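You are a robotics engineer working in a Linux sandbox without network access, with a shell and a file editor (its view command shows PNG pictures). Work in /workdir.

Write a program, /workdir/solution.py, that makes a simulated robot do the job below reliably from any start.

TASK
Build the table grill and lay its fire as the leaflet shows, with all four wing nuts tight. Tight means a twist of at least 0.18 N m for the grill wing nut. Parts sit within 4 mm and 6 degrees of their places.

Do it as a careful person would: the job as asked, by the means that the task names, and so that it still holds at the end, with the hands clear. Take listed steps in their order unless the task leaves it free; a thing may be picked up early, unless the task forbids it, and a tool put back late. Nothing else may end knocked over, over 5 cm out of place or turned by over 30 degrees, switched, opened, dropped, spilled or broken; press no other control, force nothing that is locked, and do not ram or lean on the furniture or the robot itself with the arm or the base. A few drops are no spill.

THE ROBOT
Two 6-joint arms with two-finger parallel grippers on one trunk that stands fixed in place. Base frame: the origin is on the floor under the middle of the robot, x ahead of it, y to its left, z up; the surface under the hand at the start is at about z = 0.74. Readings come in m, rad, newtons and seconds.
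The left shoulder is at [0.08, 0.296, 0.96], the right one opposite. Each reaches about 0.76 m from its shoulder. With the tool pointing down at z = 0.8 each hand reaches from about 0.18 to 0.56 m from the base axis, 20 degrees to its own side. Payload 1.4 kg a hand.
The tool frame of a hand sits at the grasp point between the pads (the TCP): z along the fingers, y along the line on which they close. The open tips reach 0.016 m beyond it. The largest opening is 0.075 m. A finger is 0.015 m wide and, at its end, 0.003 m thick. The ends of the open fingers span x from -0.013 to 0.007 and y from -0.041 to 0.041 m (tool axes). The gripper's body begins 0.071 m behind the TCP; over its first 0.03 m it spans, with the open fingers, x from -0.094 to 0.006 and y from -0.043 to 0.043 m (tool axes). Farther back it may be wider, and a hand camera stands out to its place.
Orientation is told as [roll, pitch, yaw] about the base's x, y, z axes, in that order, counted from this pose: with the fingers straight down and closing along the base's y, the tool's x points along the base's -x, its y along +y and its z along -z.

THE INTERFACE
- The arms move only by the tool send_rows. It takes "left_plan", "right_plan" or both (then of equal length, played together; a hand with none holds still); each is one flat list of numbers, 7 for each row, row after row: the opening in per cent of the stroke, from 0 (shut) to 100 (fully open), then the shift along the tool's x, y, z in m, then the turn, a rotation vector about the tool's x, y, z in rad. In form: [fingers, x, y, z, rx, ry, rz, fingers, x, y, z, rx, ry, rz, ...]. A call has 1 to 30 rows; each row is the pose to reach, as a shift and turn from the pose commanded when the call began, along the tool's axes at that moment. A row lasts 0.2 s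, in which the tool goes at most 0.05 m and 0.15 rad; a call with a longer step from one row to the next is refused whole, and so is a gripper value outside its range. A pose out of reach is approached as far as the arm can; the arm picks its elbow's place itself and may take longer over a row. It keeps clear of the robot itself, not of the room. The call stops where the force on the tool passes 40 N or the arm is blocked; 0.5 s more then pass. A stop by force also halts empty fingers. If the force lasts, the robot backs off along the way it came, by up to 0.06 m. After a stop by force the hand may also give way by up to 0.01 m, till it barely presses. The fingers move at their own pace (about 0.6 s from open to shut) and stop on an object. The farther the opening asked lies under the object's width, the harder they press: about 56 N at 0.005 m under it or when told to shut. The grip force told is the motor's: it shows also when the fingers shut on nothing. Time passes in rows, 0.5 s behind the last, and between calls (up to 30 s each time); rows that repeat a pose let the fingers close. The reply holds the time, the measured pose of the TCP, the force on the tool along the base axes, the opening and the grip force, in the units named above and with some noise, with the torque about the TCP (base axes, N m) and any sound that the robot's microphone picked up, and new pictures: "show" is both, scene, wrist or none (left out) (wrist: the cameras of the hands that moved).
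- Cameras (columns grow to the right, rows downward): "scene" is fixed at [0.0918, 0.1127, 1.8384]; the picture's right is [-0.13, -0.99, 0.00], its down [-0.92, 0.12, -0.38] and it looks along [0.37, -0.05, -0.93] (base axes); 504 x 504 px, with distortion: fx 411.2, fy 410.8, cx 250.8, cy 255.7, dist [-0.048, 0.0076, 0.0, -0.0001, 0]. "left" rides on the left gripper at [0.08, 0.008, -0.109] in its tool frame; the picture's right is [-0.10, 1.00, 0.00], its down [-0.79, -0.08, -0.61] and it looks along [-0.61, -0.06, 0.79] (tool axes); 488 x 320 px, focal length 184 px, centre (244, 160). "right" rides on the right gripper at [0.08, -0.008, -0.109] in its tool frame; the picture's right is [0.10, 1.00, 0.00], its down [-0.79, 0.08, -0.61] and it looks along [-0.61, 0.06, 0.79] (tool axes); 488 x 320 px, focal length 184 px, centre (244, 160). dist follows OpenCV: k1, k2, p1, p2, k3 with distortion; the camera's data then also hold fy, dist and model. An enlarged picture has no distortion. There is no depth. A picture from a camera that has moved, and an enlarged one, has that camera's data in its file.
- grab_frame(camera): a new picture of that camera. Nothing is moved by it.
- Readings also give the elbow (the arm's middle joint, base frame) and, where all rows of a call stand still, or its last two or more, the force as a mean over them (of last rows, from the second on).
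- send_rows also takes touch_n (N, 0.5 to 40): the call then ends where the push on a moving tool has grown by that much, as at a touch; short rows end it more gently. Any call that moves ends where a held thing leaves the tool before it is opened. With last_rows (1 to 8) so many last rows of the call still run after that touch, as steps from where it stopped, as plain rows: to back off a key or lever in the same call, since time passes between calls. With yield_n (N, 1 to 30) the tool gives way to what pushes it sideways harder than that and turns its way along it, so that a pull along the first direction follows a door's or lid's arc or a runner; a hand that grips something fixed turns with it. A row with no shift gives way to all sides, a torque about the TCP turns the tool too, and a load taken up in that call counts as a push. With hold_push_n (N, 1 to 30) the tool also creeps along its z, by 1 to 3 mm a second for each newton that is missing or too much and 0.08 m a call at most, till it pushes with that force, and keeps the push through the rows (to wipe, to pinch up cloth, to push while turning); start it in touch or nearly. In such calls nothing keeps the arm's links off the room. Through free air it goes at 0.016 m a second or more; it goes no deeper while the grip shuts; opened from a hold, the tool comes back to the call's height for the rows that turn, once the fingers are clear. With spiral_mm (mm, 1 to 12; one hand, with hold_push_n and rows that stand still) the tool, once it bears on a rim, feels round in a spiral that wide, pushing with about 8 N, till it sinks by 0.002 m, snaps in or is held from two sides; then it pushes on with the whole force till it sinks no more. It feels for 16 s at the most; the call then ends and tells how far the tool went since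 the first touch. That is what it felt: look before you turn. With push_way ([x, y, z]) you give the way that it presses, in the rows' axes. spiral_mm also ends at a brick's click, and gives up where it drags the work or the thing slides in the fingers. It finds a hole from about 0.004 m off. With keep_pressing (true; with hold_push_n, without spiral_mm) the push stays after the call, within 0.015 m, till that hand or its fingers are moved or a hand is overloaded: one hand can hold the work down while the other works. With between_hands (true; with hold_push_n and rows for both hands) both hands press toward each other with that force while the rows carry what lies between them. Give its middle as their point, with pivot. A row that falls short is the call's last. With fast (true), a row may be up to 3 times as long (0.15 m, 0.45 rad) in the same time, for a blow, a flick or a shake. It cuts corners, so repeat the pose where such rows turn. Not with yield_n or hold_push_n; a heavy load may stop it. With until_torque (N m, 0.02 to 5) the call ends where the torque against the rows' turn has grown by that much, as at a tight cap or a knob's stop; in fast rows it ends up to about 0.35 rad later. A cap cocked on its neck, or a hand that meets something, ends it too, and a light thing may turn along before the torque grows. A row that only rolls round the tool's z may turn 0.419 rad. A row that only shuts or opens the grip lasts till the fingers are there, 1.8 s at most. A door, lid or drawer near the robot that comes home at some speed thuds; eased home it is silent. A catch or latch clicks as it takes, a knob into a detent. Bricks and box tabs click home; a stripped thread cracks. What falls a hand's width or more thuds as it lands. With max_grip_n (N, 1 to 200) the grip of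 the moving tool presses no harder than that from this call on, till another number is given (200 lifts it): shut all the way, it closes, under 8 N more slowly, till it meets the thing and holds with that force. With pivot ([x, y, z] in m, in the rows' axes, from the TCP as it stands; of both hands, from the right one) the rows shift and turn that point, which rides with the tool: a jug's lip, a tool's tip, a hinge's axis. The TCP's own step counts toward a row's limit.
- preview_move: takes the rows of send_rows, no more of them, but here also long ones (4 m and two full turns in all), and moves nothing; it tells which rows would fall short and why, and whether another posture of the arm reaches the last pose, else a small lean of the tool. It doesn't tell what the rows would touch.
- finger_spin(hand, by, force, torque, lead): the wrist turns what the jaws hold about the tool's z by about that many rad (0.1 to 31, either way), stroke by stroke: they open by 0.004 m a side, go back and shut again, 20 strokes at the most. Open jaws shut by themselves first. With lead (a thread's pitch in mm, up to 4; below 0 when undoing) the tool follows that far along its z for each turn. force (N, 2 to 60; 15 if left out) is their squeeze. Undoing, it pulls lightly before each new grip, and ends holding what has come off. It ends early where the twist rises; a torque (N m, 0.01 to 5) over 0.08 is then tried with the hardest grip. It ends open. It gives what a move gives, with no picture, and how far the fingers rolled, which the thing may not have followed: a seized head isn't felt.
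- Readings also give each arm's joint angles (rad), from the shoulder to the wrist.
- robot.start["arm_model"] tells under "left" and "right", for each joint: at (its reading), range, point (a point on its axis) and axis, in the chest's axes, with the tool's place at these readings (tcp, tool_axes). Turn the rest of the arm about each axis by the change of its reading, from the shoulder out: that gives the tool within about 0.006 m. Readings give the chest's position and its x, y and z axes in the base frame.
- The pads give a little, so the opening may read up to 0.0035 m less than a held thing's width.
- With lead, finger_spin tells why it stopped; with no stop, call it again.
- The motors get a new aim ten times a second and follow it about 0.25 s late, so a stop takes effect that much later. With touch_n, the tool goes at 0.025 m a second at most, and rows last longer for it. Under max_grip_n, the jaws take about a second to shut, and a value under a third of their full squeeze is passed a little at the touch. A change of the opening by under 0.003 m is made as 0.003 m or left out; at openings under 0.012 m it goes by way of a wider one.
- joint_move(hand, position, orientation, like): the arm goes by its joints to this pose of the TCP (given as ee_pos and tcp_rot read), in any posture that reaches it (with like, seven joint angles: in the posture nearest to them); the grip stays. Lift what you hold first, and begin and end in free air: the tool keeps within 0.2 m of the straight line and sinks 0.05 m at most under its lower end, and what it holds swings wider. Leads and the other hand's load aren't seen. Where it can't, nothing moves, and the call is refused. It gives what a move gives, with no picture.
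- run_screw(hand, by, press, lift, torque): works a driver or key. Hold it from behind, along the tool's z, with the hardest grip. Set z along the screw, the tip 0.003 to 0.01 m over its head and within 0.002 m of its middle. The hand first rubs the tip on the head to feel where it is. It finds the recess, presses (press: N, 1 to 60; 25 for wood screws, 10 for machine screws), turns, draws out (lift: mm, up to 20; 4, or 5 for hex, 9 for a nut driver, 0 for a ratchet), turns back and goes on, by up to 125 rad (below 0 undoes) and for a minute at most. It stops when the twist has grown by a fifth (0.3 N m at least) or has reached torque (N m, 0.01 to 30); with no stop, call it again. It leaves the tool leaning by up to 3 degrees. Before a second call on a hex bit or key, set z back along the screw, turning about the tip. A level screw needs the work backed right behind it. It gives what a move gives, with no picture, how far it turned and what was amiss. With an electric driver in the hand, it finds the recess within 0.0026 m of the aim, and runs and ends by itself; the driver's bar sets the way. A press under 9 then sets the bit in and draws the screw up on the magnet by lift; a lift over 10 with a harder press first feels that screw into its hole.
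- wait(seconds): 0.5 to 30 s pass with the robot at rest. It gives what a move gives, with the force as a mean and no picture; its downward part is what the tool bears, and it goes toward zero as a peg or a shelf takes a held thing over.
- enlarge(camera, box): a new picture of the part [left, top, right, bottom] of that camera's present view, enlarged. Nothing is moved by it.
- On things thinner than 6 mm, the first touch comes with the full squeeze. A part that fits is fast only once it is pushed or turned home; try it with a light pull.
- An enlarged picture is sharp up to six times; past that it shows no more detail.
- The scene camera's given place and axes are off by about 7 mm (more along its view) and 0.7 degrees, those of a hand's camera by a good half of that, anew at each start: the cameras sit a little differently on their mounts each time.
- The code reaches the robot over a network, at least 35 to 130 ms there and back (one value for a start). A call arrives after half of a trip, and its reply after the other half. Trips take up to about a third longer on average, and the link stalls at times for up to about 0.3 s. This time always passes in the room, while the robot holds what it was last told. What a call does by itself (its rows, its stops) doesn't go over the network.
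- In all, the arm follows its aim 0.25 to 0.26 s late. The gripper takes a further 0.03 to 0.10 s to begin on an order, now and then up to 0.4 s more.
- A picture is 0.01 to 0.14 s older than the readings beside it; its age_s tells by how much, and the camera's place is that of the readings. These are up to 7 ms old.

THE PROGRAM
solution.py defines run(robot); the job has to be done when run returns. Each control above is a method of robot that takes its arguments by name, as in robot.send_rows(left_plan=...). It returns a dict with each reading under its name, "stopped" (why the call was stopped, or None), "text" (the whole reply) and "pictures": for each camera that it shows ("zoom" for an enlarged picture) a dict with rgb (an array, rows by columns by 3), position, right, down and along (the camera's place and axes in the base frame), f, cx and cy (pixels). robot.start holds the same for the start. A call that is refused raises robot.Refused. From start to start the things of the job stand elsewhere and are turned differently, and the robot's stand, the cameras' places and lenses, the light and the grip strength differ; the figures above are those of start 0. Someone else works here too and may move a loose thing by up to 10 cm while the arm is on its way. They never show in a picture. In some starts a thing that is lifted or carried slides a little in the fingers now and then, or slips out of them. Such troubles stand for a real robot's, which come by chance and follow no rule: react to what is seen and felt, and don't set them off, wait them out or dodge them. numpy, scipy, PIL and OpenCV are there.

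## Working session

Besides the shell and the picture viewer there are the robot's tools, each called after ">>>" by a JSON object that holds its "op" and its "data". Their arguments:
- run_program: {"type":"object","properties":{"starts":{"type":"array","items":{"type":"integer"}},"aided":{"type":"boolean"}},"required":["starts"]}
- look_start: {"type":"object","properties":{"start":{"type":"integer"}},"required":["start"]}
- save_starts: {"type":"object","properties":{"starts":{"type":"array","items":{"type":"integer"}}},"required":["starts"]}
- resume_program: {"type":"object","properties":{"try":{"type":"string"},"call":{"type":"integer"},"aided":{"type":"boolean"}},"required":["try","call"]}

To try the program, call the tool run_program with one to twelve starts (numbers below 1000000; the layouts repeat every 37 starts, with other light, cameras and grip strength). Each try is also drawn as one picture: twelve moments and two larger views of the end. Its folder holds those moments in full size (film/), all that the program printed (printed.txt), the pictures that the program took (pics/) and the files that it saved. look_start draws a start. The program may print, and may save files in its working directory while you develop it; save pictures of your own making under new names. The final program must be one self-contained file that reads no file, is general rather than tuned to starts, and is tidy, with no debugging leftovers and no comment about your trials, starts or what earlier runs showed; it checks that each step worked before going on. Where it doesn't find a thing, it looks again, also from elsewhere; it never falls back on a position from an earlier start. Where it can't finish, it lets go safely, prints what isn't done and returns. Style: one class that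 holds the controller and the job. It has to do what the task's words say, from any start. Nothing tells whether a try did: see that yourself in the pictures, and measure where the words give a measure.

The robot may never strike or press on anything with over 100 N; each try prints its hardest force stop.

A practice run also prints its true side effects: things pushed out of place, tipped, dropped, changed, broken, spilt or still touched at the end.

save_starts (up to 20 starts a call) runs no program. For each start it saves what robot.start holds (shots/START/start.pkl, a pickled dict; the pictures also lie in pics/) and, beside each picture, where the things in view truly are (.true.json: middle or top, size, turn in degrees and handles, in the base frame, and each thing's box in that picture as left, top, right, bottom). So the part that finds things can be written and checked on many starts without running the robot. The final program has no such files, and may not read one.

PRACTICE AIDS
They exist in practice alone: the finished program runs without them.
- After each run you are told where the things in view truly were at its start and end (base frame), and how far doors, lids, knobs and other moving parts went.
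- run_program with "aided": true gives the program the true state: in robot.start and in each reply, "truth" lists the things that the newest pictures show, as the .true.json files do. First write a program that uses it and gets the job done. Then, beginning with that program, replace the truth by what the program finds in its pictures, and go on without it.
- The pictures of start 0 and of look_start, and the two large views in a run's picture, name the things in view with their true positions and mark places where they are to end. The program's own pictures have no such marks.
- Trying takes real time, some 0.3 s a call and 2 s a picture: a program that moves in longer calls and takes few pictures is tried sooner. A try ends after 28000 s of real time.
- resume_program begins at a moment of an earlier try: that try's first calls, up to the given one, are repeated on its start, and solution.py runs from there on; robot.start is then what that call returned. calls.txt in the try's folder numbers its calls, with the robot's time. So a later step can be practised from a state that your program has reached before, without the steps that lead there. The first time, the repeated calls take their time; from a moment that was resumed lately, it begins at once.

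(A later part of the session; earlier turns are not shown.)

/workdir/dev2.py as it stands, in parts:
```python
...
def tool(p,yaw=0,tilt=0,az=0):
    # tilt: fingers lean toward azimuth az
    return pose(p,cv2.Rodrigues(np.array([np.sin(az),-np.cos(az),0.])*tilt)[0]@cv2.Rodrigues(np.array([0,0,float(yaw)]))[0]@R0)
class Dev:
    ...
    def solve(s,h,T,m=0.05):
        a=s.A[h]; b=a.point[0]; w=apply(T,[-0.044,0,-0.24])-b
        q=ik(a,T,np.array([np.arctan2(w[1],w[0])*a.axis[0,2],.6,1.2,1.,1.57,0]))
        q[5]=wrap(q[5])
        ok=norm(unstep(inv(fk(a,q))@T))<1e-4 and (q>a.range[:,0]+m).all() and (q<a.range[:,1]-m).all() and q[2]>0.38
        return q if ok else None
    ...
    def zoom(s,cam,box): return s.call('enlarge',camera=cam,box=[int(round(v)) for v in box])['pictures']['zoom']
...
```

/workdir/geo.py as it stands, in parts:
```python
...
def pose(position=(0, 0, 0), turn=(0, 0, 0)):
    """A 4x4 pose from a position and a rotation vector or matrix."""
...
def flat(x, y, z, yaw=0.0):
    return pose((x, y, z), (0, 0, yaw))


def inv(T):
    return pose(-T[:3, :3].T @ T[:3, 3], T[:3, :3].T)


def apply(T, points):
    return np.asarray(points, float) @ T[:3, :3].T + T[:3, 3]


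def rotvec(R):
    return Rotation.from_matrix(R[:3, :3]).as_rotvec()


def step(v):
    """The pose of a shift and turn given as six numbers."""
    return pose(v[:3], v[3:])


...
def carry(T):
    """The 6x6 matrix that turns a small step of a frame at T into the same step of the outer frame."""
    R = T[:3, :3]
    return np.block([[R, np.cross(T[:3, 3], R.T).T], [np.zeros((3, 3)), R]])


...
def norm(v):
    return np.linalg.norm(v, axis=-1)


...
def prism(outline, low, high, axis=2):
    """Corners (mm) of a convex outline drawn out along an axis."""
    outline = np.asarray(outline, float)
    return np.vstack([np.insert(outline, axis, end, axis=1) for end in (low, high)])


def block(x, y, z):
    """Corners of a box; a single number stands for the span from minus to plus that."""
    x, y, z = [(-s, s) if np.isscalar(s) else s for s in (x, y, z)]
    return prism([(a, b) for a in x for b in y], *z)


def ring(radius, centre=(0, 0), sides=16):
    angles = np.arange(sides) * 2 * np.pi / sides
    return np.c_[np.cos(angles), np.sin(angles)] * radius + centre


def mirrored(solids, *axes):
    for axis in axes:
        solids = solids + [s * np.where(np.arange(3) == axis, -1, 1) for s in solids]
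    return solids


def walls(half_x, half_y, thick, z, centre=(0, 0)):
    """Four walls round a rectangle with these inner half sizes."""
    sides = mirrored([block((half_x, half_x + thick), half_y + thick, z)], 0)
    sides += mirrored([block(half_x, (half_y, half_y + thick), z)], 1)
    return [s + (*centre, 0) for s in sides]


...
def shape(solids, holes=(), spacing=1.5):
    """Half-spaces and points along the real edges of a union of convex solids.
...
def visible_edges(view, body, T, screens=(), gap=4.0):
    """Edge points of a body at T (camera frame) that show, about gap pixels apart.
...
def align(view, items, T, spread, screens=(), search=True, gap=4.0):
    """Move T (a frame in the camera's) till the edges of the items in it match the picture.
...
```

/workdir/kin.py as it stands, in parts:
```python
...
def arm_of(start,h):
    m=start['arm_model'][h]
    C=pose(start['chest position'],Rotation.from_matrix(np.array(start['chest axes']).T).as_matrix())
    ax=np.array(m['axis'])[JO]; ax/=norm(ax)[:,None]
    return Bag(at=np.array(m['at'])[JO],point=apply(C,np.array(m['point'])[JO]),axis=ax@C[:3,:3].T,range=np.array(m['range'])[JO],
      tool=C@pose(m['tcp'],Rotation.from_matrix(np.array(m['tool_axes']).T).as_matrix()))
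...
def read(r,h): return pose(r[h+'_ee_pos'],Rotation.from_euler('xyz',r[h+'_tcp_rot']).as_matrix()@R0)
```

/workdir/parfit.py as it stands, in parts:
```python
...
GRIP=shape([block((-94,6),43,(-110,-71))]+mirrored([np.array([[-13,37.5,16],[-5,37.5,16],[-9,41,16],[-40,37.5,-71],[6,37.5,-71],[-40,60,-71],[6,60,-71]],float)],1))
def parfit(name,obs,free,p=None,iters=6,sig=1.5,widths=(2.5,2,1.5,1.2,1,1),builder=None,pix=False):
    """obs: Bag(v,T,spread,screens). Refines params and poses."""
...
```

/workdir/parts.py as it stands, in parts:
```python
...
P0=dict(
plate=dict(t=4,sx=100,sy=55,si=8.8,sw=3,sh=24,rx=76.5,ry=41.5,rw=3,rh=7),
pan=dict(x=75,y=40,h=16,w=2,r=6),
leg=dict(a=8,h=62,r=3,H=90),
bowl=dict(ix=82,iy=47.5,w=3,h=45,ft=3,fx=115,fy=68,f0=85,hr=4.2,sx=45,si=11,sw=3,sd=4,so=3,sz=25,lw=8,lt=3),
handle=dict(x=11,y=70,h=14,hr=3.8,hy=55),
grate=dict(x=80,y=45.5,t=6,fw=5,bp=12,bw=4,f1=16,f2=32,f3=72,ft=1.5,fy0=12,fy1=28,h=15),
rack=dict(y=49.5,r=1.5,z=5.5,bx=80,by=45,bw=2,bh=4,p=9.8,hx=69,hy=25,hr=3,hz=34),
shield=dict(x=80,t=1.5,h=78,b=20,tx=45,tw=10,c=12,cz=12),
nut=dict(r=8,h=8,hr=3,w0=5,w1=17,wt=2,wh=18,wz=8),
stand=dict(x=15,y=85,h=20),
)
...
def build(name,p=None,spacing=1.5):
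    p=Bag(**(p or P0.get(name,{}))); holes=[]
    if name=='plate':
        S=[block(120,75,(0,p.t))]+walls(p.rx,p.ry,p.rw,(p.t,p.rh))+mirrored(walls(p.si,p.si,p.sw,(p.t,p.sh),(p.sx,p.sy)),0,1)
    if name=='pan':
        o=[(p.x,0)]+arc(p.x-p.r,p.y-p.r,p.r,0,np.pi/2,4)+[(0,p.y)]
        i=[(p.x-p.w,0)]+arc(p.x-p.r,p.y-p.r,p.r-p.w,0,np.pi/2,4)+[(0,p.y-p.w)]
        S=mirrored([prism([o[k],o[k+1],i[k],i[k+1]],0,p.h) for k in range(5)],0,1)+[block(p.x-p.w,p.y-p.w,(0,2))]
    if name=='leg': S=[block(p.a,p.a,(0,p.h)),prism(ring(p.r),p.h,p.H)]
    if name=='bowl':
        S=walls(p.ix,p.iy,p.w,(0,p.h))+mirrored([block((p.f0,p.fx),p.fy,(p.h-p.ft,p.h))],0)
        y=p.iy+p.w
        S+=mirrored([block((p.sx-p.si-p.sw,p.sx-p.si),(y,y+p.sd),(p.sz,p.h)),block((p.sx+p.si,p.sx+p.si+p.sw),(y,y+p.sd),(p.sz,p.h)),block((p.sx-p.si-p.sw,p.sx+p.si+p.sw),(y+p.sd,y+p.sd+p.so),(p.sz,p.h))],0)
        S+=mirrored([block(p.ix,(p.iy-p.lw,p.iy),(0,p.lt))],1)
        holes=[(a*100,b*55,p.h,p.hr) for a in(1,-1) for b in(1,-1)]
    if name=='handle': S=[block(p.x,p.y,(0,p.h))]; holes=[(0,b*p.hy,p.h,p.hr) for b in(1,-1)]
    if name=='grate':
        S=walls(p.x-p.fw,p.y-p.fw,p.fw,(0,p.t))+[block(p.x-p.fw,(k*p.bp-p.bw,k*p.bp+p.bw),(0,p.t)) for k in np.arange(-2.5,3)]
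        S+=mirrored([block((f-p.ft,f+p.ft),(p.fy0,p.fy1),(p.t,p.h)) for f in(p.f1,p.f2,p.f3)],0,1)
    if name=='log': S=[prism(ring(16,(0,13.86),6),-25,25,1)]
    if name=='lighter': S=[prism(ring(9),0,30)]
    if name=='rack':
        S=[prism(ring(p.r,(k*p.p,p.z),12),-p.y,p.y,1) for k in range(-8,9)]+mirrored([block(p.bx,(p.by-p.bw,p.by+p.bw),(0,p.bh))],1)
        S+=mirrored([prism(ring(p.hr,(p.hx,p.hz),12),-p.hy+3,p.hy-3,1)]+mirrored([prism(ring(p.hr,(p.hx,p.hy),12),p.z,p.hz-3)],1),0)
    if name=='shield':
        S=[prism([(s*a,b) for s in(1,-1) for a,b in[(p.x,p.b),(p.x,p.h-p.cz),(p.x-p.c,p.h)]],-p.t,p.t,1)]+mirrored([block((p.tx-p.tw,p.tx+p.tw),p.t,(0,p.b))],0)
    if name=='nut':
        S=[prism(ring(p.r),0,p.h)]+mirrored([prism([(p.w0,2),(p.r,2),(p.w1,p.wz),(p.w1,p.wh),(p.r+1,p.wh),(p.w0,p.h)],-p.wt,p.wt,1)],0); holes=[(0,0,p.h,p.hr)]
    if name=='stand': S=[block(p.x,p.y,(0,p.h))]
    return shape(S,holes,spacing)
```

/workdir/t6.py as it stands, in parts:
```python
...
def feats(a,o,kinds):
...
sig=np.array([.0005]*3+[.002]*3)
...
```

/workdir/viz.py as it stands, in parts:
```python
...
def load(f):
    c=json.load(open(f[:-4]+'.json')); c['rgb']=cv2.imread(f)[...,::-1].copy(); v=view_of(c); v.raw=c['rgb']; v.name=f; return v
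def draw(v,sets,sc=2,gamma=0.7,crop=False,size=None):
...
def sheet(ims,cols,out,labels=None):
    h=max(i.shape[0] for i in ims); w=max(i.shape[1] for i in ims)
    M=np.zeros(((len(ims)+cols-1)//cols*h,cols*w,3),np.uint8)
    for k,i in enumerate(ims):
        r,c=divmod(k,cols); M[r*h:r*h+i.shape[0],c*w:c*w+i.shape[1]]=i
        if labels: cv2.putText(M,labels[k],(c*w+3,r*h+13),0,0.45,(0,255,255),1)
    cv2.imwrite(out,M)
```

View /workdir/v/a.png

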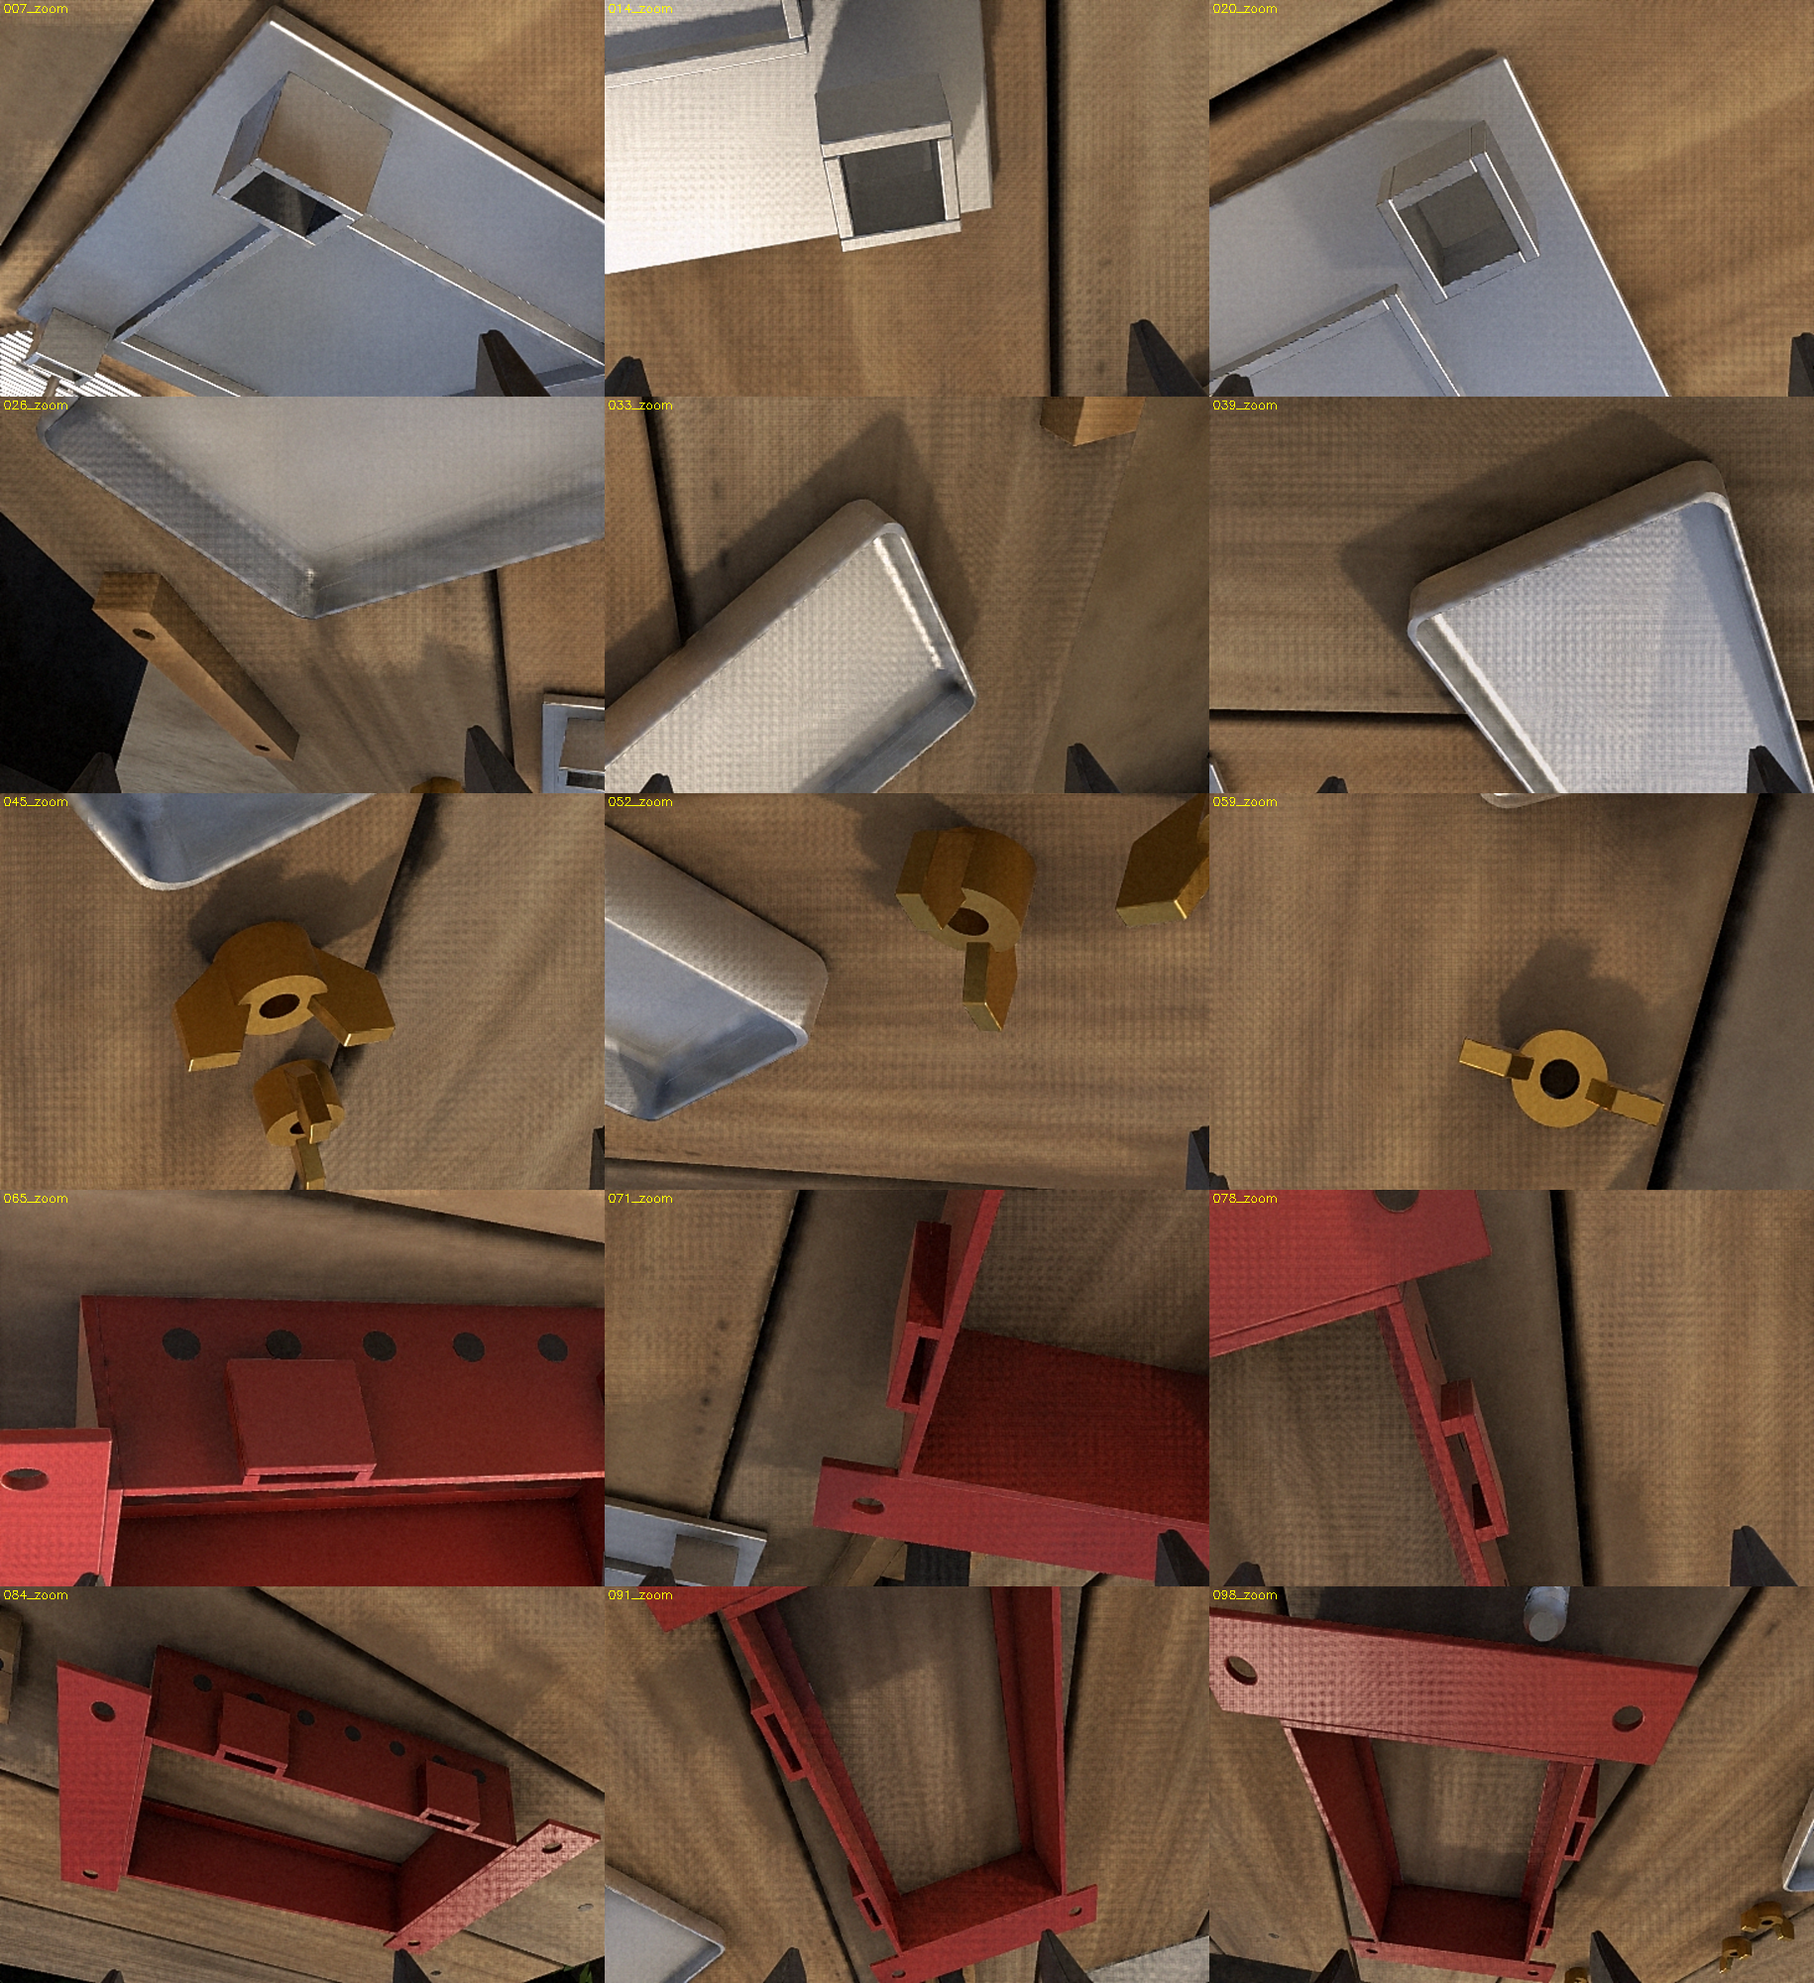

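View /workdir/v/b.png

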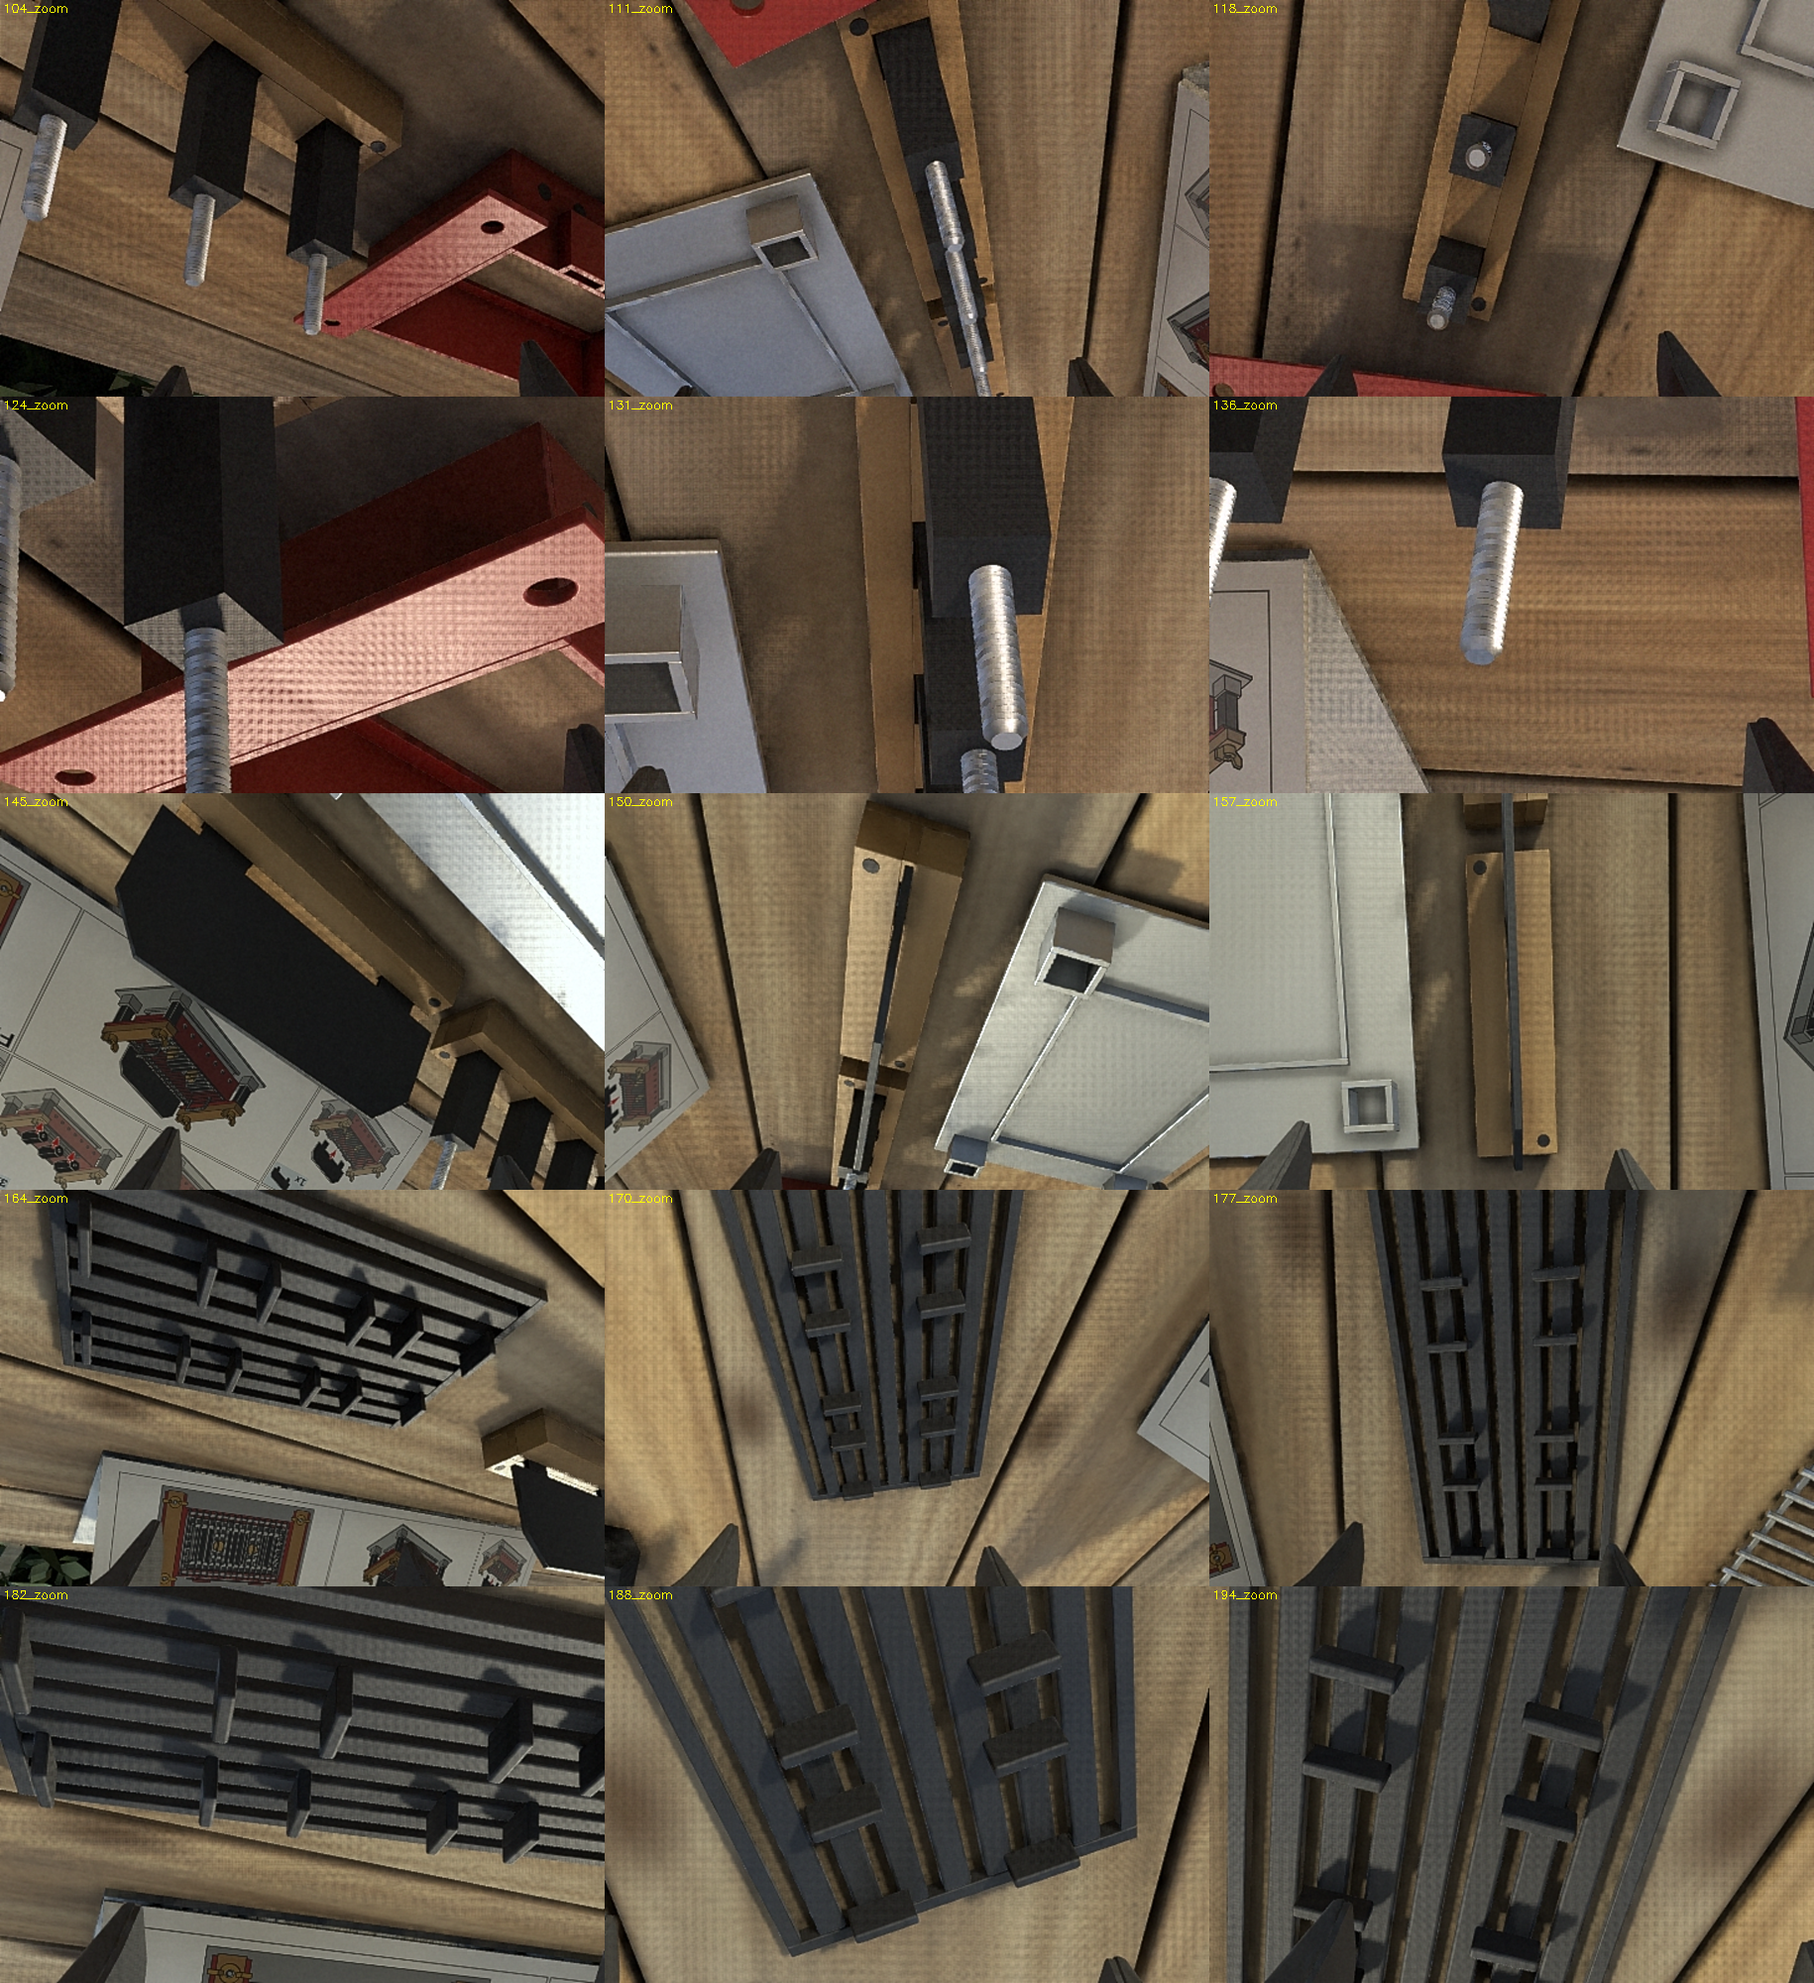

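View /workdir/v/c.png

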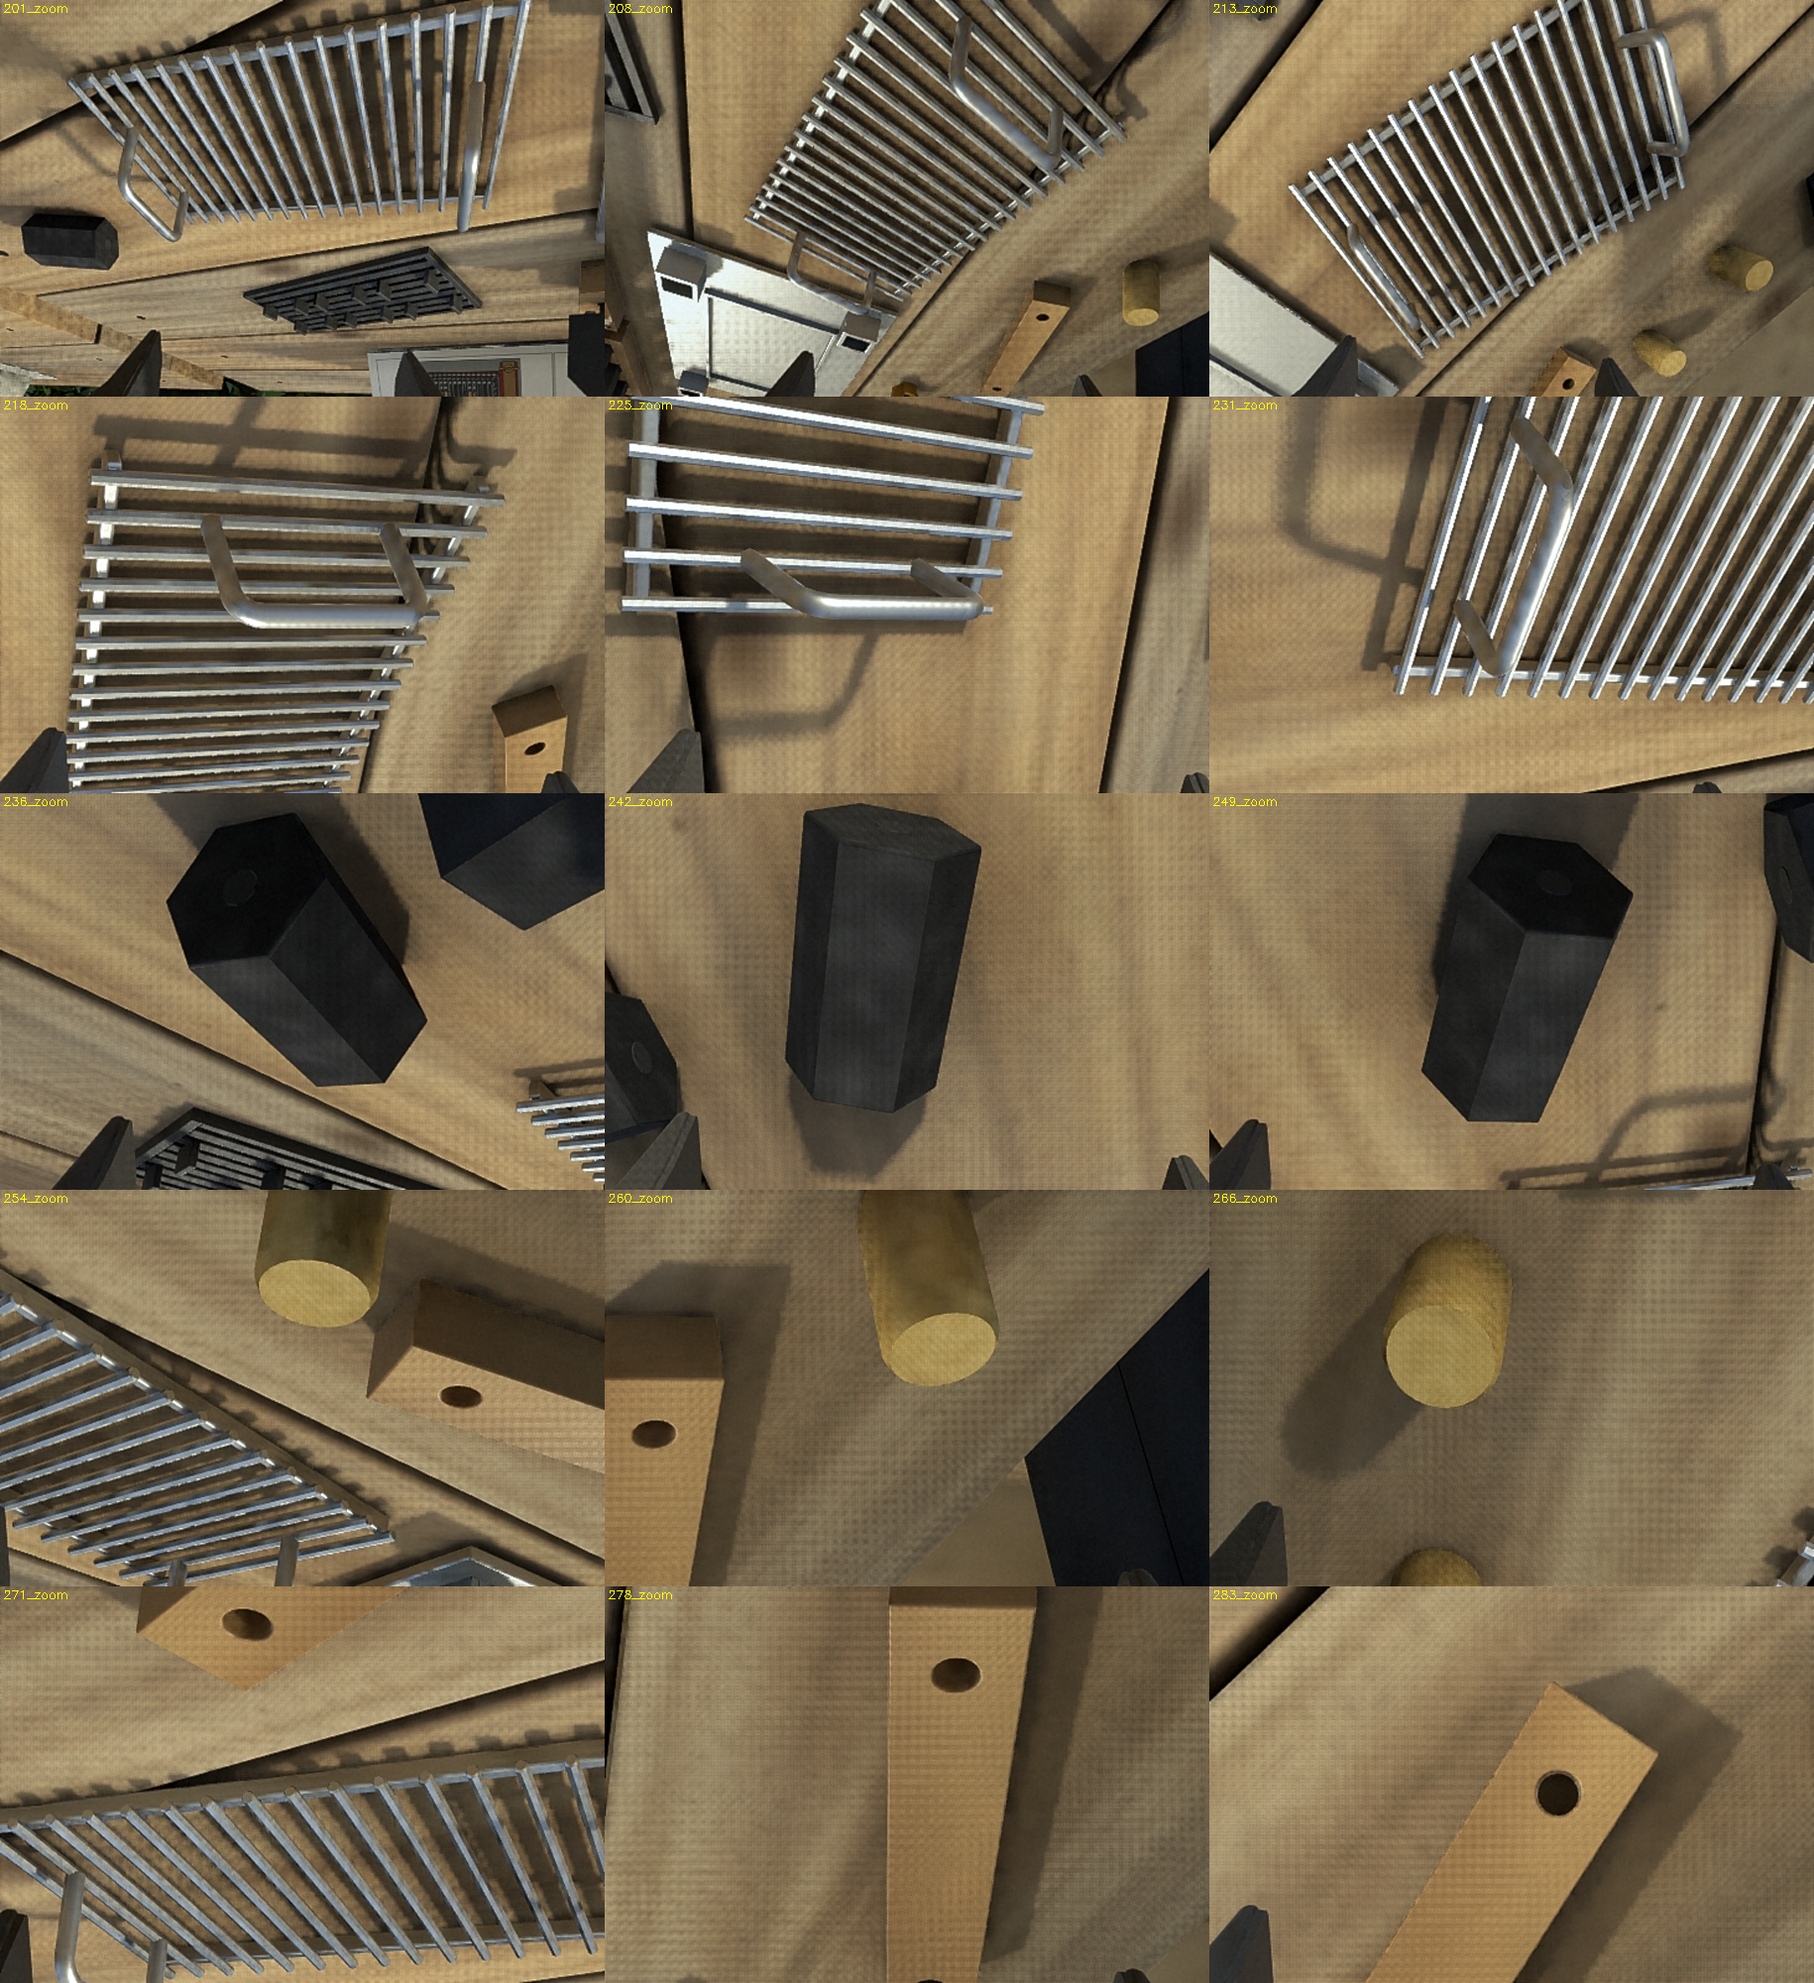

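```bash
cd /workdir; python3 - <<'E'
s=open('parts.py').read()
s=s.replace("plate=dict(t=4,sx=100,sy=55,si=8.8,sw=3,sh=24,rx=76.5,ry=41.5,rw=3,rh=7)","plate=dict(t=4,sx=100,sy=55,si=8.5,sw=3,sh=24,rx=76.5,ry=41.5,rw=3,rh=8)")
s=s.replace("grate=dict(x=80,y=45.5,t=6,fw=5,bp=12,bw=4,f1=16,f2=32,f3=72,ft=1.5,fy0=12,fy1=28,h=15)","grate=dict(x=80,y=45.5,t=5,fw=4,fe=4,bp=11,bw=3.2,f1=17,f2=35,f3=70,ft=1.5,fy0=13,fy1=29,h=15)")
s=s.replace("walls(p.x-p.fw,p.y-p.fw,p.fw,(0,p.t))+[block(p.x-p.fw,(k*p.bp-p.bw,k*p.bp+p.bw),(0,p.t)) for k in np.arange(-2.5,3)]","mirrored([block((p.x-p.fe,p.x),p.y,(0,p.t))],0)+mirrored([block(p.x-p.fe,(p.y-p.fw,p.y),(0,p.t))],1)+[block(p.x-p.fe,(k*p.bp-p.bw,k*p.bp+p.bw),(0,p.t)) for k in np.arange(-3,4)]")
s=s.replace("rack=dict(y=49.5,r=1.5,z=5.5,bx=80,by=45,bw=2,bh=4,p=9.8,hx=69,hy=25,hr=3,hz=34)","rack=dict(y=49.5,r=1.6,z=6.5,bx=80,by=44,bw=2,bh=5,p=9.7,hx=67.9,hy=24,hr=2.5,hz=34.5)")
s=s.replace("shield=dict(x=80,t=1.5,h=78,b=20,tx=45,tw=10,c=12,cz=12)","shield=dict(x=70,t=1.5,h=78,b=24,tx=45,tw=10,c=14,cz=14)")
s=s.replace("nut=dict(r=8,h=8,hr=3,w0=5,w1=17,wt=2,wh=18,wz=8)","nut=dict(r=8,h=10,hr=3.2,w0=5,w1=17,wt=2,wh=18,wz=9,w2=9,wb=1,w3=16)")
s=s.replace("[(p.w0,2),(p.r,2),(p.w1,p.wz),(p.w1,p.wh),(p.r+1,p.wh),(p.w0,p.h)]","[(p.w0,p.wb),(p.r,p.wb),(p.w1,p.wz),(p.w3,p.wh),(p.w2,p.wh),(p.w0,p.h)]")
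s=s.replace("S=[block(p.a,p.a,(0,p.h)),prism(ring(p.r),p.h,p.H)]","S=[block(p.a,p.a,(0,p.h)),np.r_[prism(ring(p.r),p.h,p.H-1),prism(ring(p.r-1),p.H-1,p.H)]]")
s=s.replace("stand=dict(x=15,y=85,h=20),","stand=dict(x=17,y=88,h=24),stand2=dict(x=17,y=65,h=24),log=dict(r=16,y=25),lighter=dict(r=9,h=30,c=1.2,cz=2),")
s=s.replace("if name=='stand': ","if name[:5]=='stand': ").replace("ring(16,(0,13.86),6),-25,25,1)","ring(p.r,(0,p.r*.866),6),-p.y,p.y,1)").replace("S=[prism(ring(9),0,30)]","S=[np.r_[prism(ring(p.r,sides=24),p.cz,p.h-p.cz),prism(ring(p.r-p.c,sides=24),0,p.h)]]")
s=s.replace("sx=45,si=11,sw=3,sd=4,so=3,sz=25,lw=8,lt=3","sx=45,si=11,sw=3,sd=4,so=2.5,sz=21,lw=7,lt=3")
open('parts.py','w').write(s)
E
cat > t7.py <<'E'
from parfit import *; from kin import *
import sys
exec(open('t6.py').read().split("sig=np.array")[0])
st,out=pickle.load(open('cal0.pkl','rb')); kinds='off mount base grav'.split(); sig=np.array([.002]*3+[.008]*3); Wt={}
for h in('left','right'):
    a=arm_of(st,h); O=[o for o in out if o.h==h]; X=np.vstack([feats(a,o,kinds)[0]/sig[:,None] for o in O]); Y=[]
    for o in O: E=o.C@inv(o.told)@o.tool; Y+=list(np.r_[E[:3,3]-o.tool[:3,3],rotvec(E@inv(o.tool))]/sig)
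    Wt[h]=np.linalg.solve(X.T@X+np.eye(X.shape[1]),X.T@Y)
D='runs/007_start0/'; L=pickle.load(open(D+'log.pkl','rb')); fs=sorted(glob.glob(D+'pics/*zoom.png')); gs=sorted(f for f in glob.glob(D+'pics/*t.png') if '/000' not in f)
TR=[('plate',.464,.054,.74,90),('pan',.373,.306,.74,-151),('bowl',.59,.388,.74,98),('grate',.587,-.216,.74,-79),('rack',.423,-.176,.74,-103),('shield',.584,-.005,.744,-90),*[('leg',.585,y,.744,-90) for y in(.231,.187,.143,.099)],('nut',.397,.415,.74,177),('nut',.385,.46,.74,98),('handle',.304,-.079,.74,16),('handle',.262,.161,.74,0),('log',.278,-.306,.74,-96),('log',.357,-.362,.74,96),('log',.436,-.35,.74,157),('lighter',.292,-.183,.74,0),('lighter',.3,-.243,.74,0),('stand',.585,.165,.74,0),('stand2',.585,-.005,.74,0)]
B={n:build(n) for n in P0}; items=[(B[n],flat(x,y,z,np.radians(a))) for n,x,y,z,a in TR]
k=0; V=[]
for i,(n,a,r) in enumerate(L):
    if n!='enlarge': continue
    h=a['camera']; v=load(fs[k]); g=load(gs[k]); k+=1; rd=L[i-2][2]; tool=read(rd,h); o=Bag(q=np.array(rd[h+'_joint angles'])[JO])
    e=feats(arm_of(st,h),o,kinds)[0]@Wt[h]; E=pose(tool[:3,3]+e[:3],step(e)[:3,:3]@tool[:3,:3]); C=E@inv(tool)@v.told
    scr=[(GRIP,inv(v.told)@tool,.006)]; sp=carry(E)@np.diag([.003]*3+[.012]*3)
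    f=align(g,items,inv(C),sp,scr,gap=3); f=align(g,items,f.T,sp,scr,gap=3,search=False)
    f2=align(v,items,f.T,sp*.3,scr,gap=5)
    V.append((v.name,f2.T,inv(v.told)@tool,r['poi'])); print(r['poi'],round(f.score,2),round(f2.score,2),end='; ')
pickle.dump((TR,V),open('cu.pkl','wb'))
E
time python3 t7.py
cat > t8.py <<'E'
from parfit import *
import sys
TR,V=pickle.load(open('cu.pkl','rb'))
B={n:build(n) for n in P0}; items=[(B[n],flat(x,y,z,np.radians(a))) for n,x,y,z,a in TR]
views=[load(v[0]) for v in V]; ims=[]
fixed=dict(leg=['H'],shield=['h'],plate=[],pan=[],stand=[],stand2=[])
for name in sys.argv[1:]:
    obs=[]
    for v,(f,T,G,poi) in zip(views,V):
        for i,(t,(b,W)) in enumerate(zip(TR,items)):
            if t[0]!=name: continue
            scr=[(GRIP,G,.006)]+[(b2,T@W2,0) for j,(b2,W2) in enumerate(items) if j!=i and TR[j][0]!='rack']
            if len(visible_edges(v,b,T@W,scr))<60 or v.f/norm((T@W)[:3,3])<1500: continue
            sp=np.diag([.001,.001,.0007,.004,.004,.008]); 
            obs.append(Bag(v=v,T=align(v,[(b,np.eye(4))],T@W,sp,scr).T,spread=sp,screens=scr,poi=poi))
    p=parfit(name,obs,[k for k in P0[name] if k not in fixed.get(name,[])],iters=10,widths=(4,3,3,2.5,2,1.5,1.2,1))
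    obs=sorted([o for o in obs if hasattr(o,'pts')],key=lambda o:-len(o.pts)*o.v.f)
    ims+=[draw(o.v,[(apply(o.T,o.pts),o.fit)],crop=True,size=(600,400)) for o in obs[:2]]
sheet(ims,3,'v/a.png')
E
time python3 t8.py plate pan bowl leg nut handle grate rack shield log lighter stand stand2
```

```text
socket 0.7 0.6; socket 0.69 0.58; socket 0.77 0.56; pan 0.73 0.7; pan 0.76 0.56; pan 0.73 0.57; nut 0.83 0.63; nut 0.69 0.52; nut 0.79 0.62; slot 0.78 0.75; slot 0.71 0.68; slot 0.77 0.61; bowl 0.75 0.77; bowl 0.71 0.63; bowl 0.55 0.46; leg 0.74 0.7; leg 0.72 0.65; leg 0.78 0.55; stud 0.74 0.65; stud 0.7 0.47; stud 0.67 0.76; shield 0.64 0.58; shield 0.73 0.56; shield 0.79 0.67; grate 0.74 0.74; grate 0.7 0.68; grate 0.73 0.68; grate2 0.76 0.71; grate2 0.69 0.58; grate2 0.76 0.58; rack 0.73 0.64; rack 0.72 0.73; rack 0.73 0.55; rack2 0.77 0.68; rack2 0.78 0.62; rack2 0.76 0.83; log 0.74 0.72; log 0.8 0.71; log 0.78 0.54; lighter 0.7 0.62; lighter 0.66 0.61; lighter 0.78 0.65; handle 0.71 0.56; handle 0.67 0.82; handle 0.71 0.71; plate 0.796 t=3.95 sx=99.62 sy=55.28 si=8.68 sw=2.51 sh=23.23 rx=76.64 ry=42.00 rw=2.35 rh=8.57 
pan 0.733 x=74.98 y=39.90 h=15.21 w=1.41 r=4.96 
bowl 0.873 ix=82.21 iy=47.20 w=2.99 h=44.87 ft=2.96 fx=114.47 fy=68.03 f0=85.27 hr=4.12 sx=45.05 si=10.44 sw=3.12 sd=3.83 so=2.98 sz=20.14 lw=8.11 lt=2.73 
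leg 0.894 a=8.01 h=62.00 r=3.01 
nut 0.877 r=8.10 h=10.04 hr=3.34 w0=5.05 w1=16.80 wt=1.87 wh=17.87 wz=7.93 w2=8.91 wb=1.21 w3=16.89 
handle 0.858 x=10.90 y=70.24 h=13.78 hr=3.96 hy=55.44 
grate 0.804 x=79.40 y=45.37 t=4.90 fw=3.79 fe=3.59 bp=11.00 bw=3.35 f1=17.02 f2=34.72 f3=69.53 ft=1.15 fy0=12.16 fy1=28.48 h=15.47 
rack 0.787 y=48.67 r=1.37 z=6.28 bx=79.82 by=43.74 bw=1.50 bh=4.33 p=9.80 hx=68.26 hy=22.08 hr=2.45 hz=33.56 
shield 0.885 x=69.93 t=1.47 b=23.78 tx=44.94 tw=9.98 c=14.17 cz=16.09 
log 0.833 r=16.05 y=24.25 
lighter 0.842 r=9.05 h=30.28 c=1.00 cz=2.43 
stand 0.788 x=17.46 y=88.02 h=25.00 
stand2 0.829 x=17.55 y=65.33 h=22.65 
real	0m20.636s
user	0m31.067s
sys	0m0.307s

real	1m24.035s
user	2m33.027s
sys	0m7.717s
```

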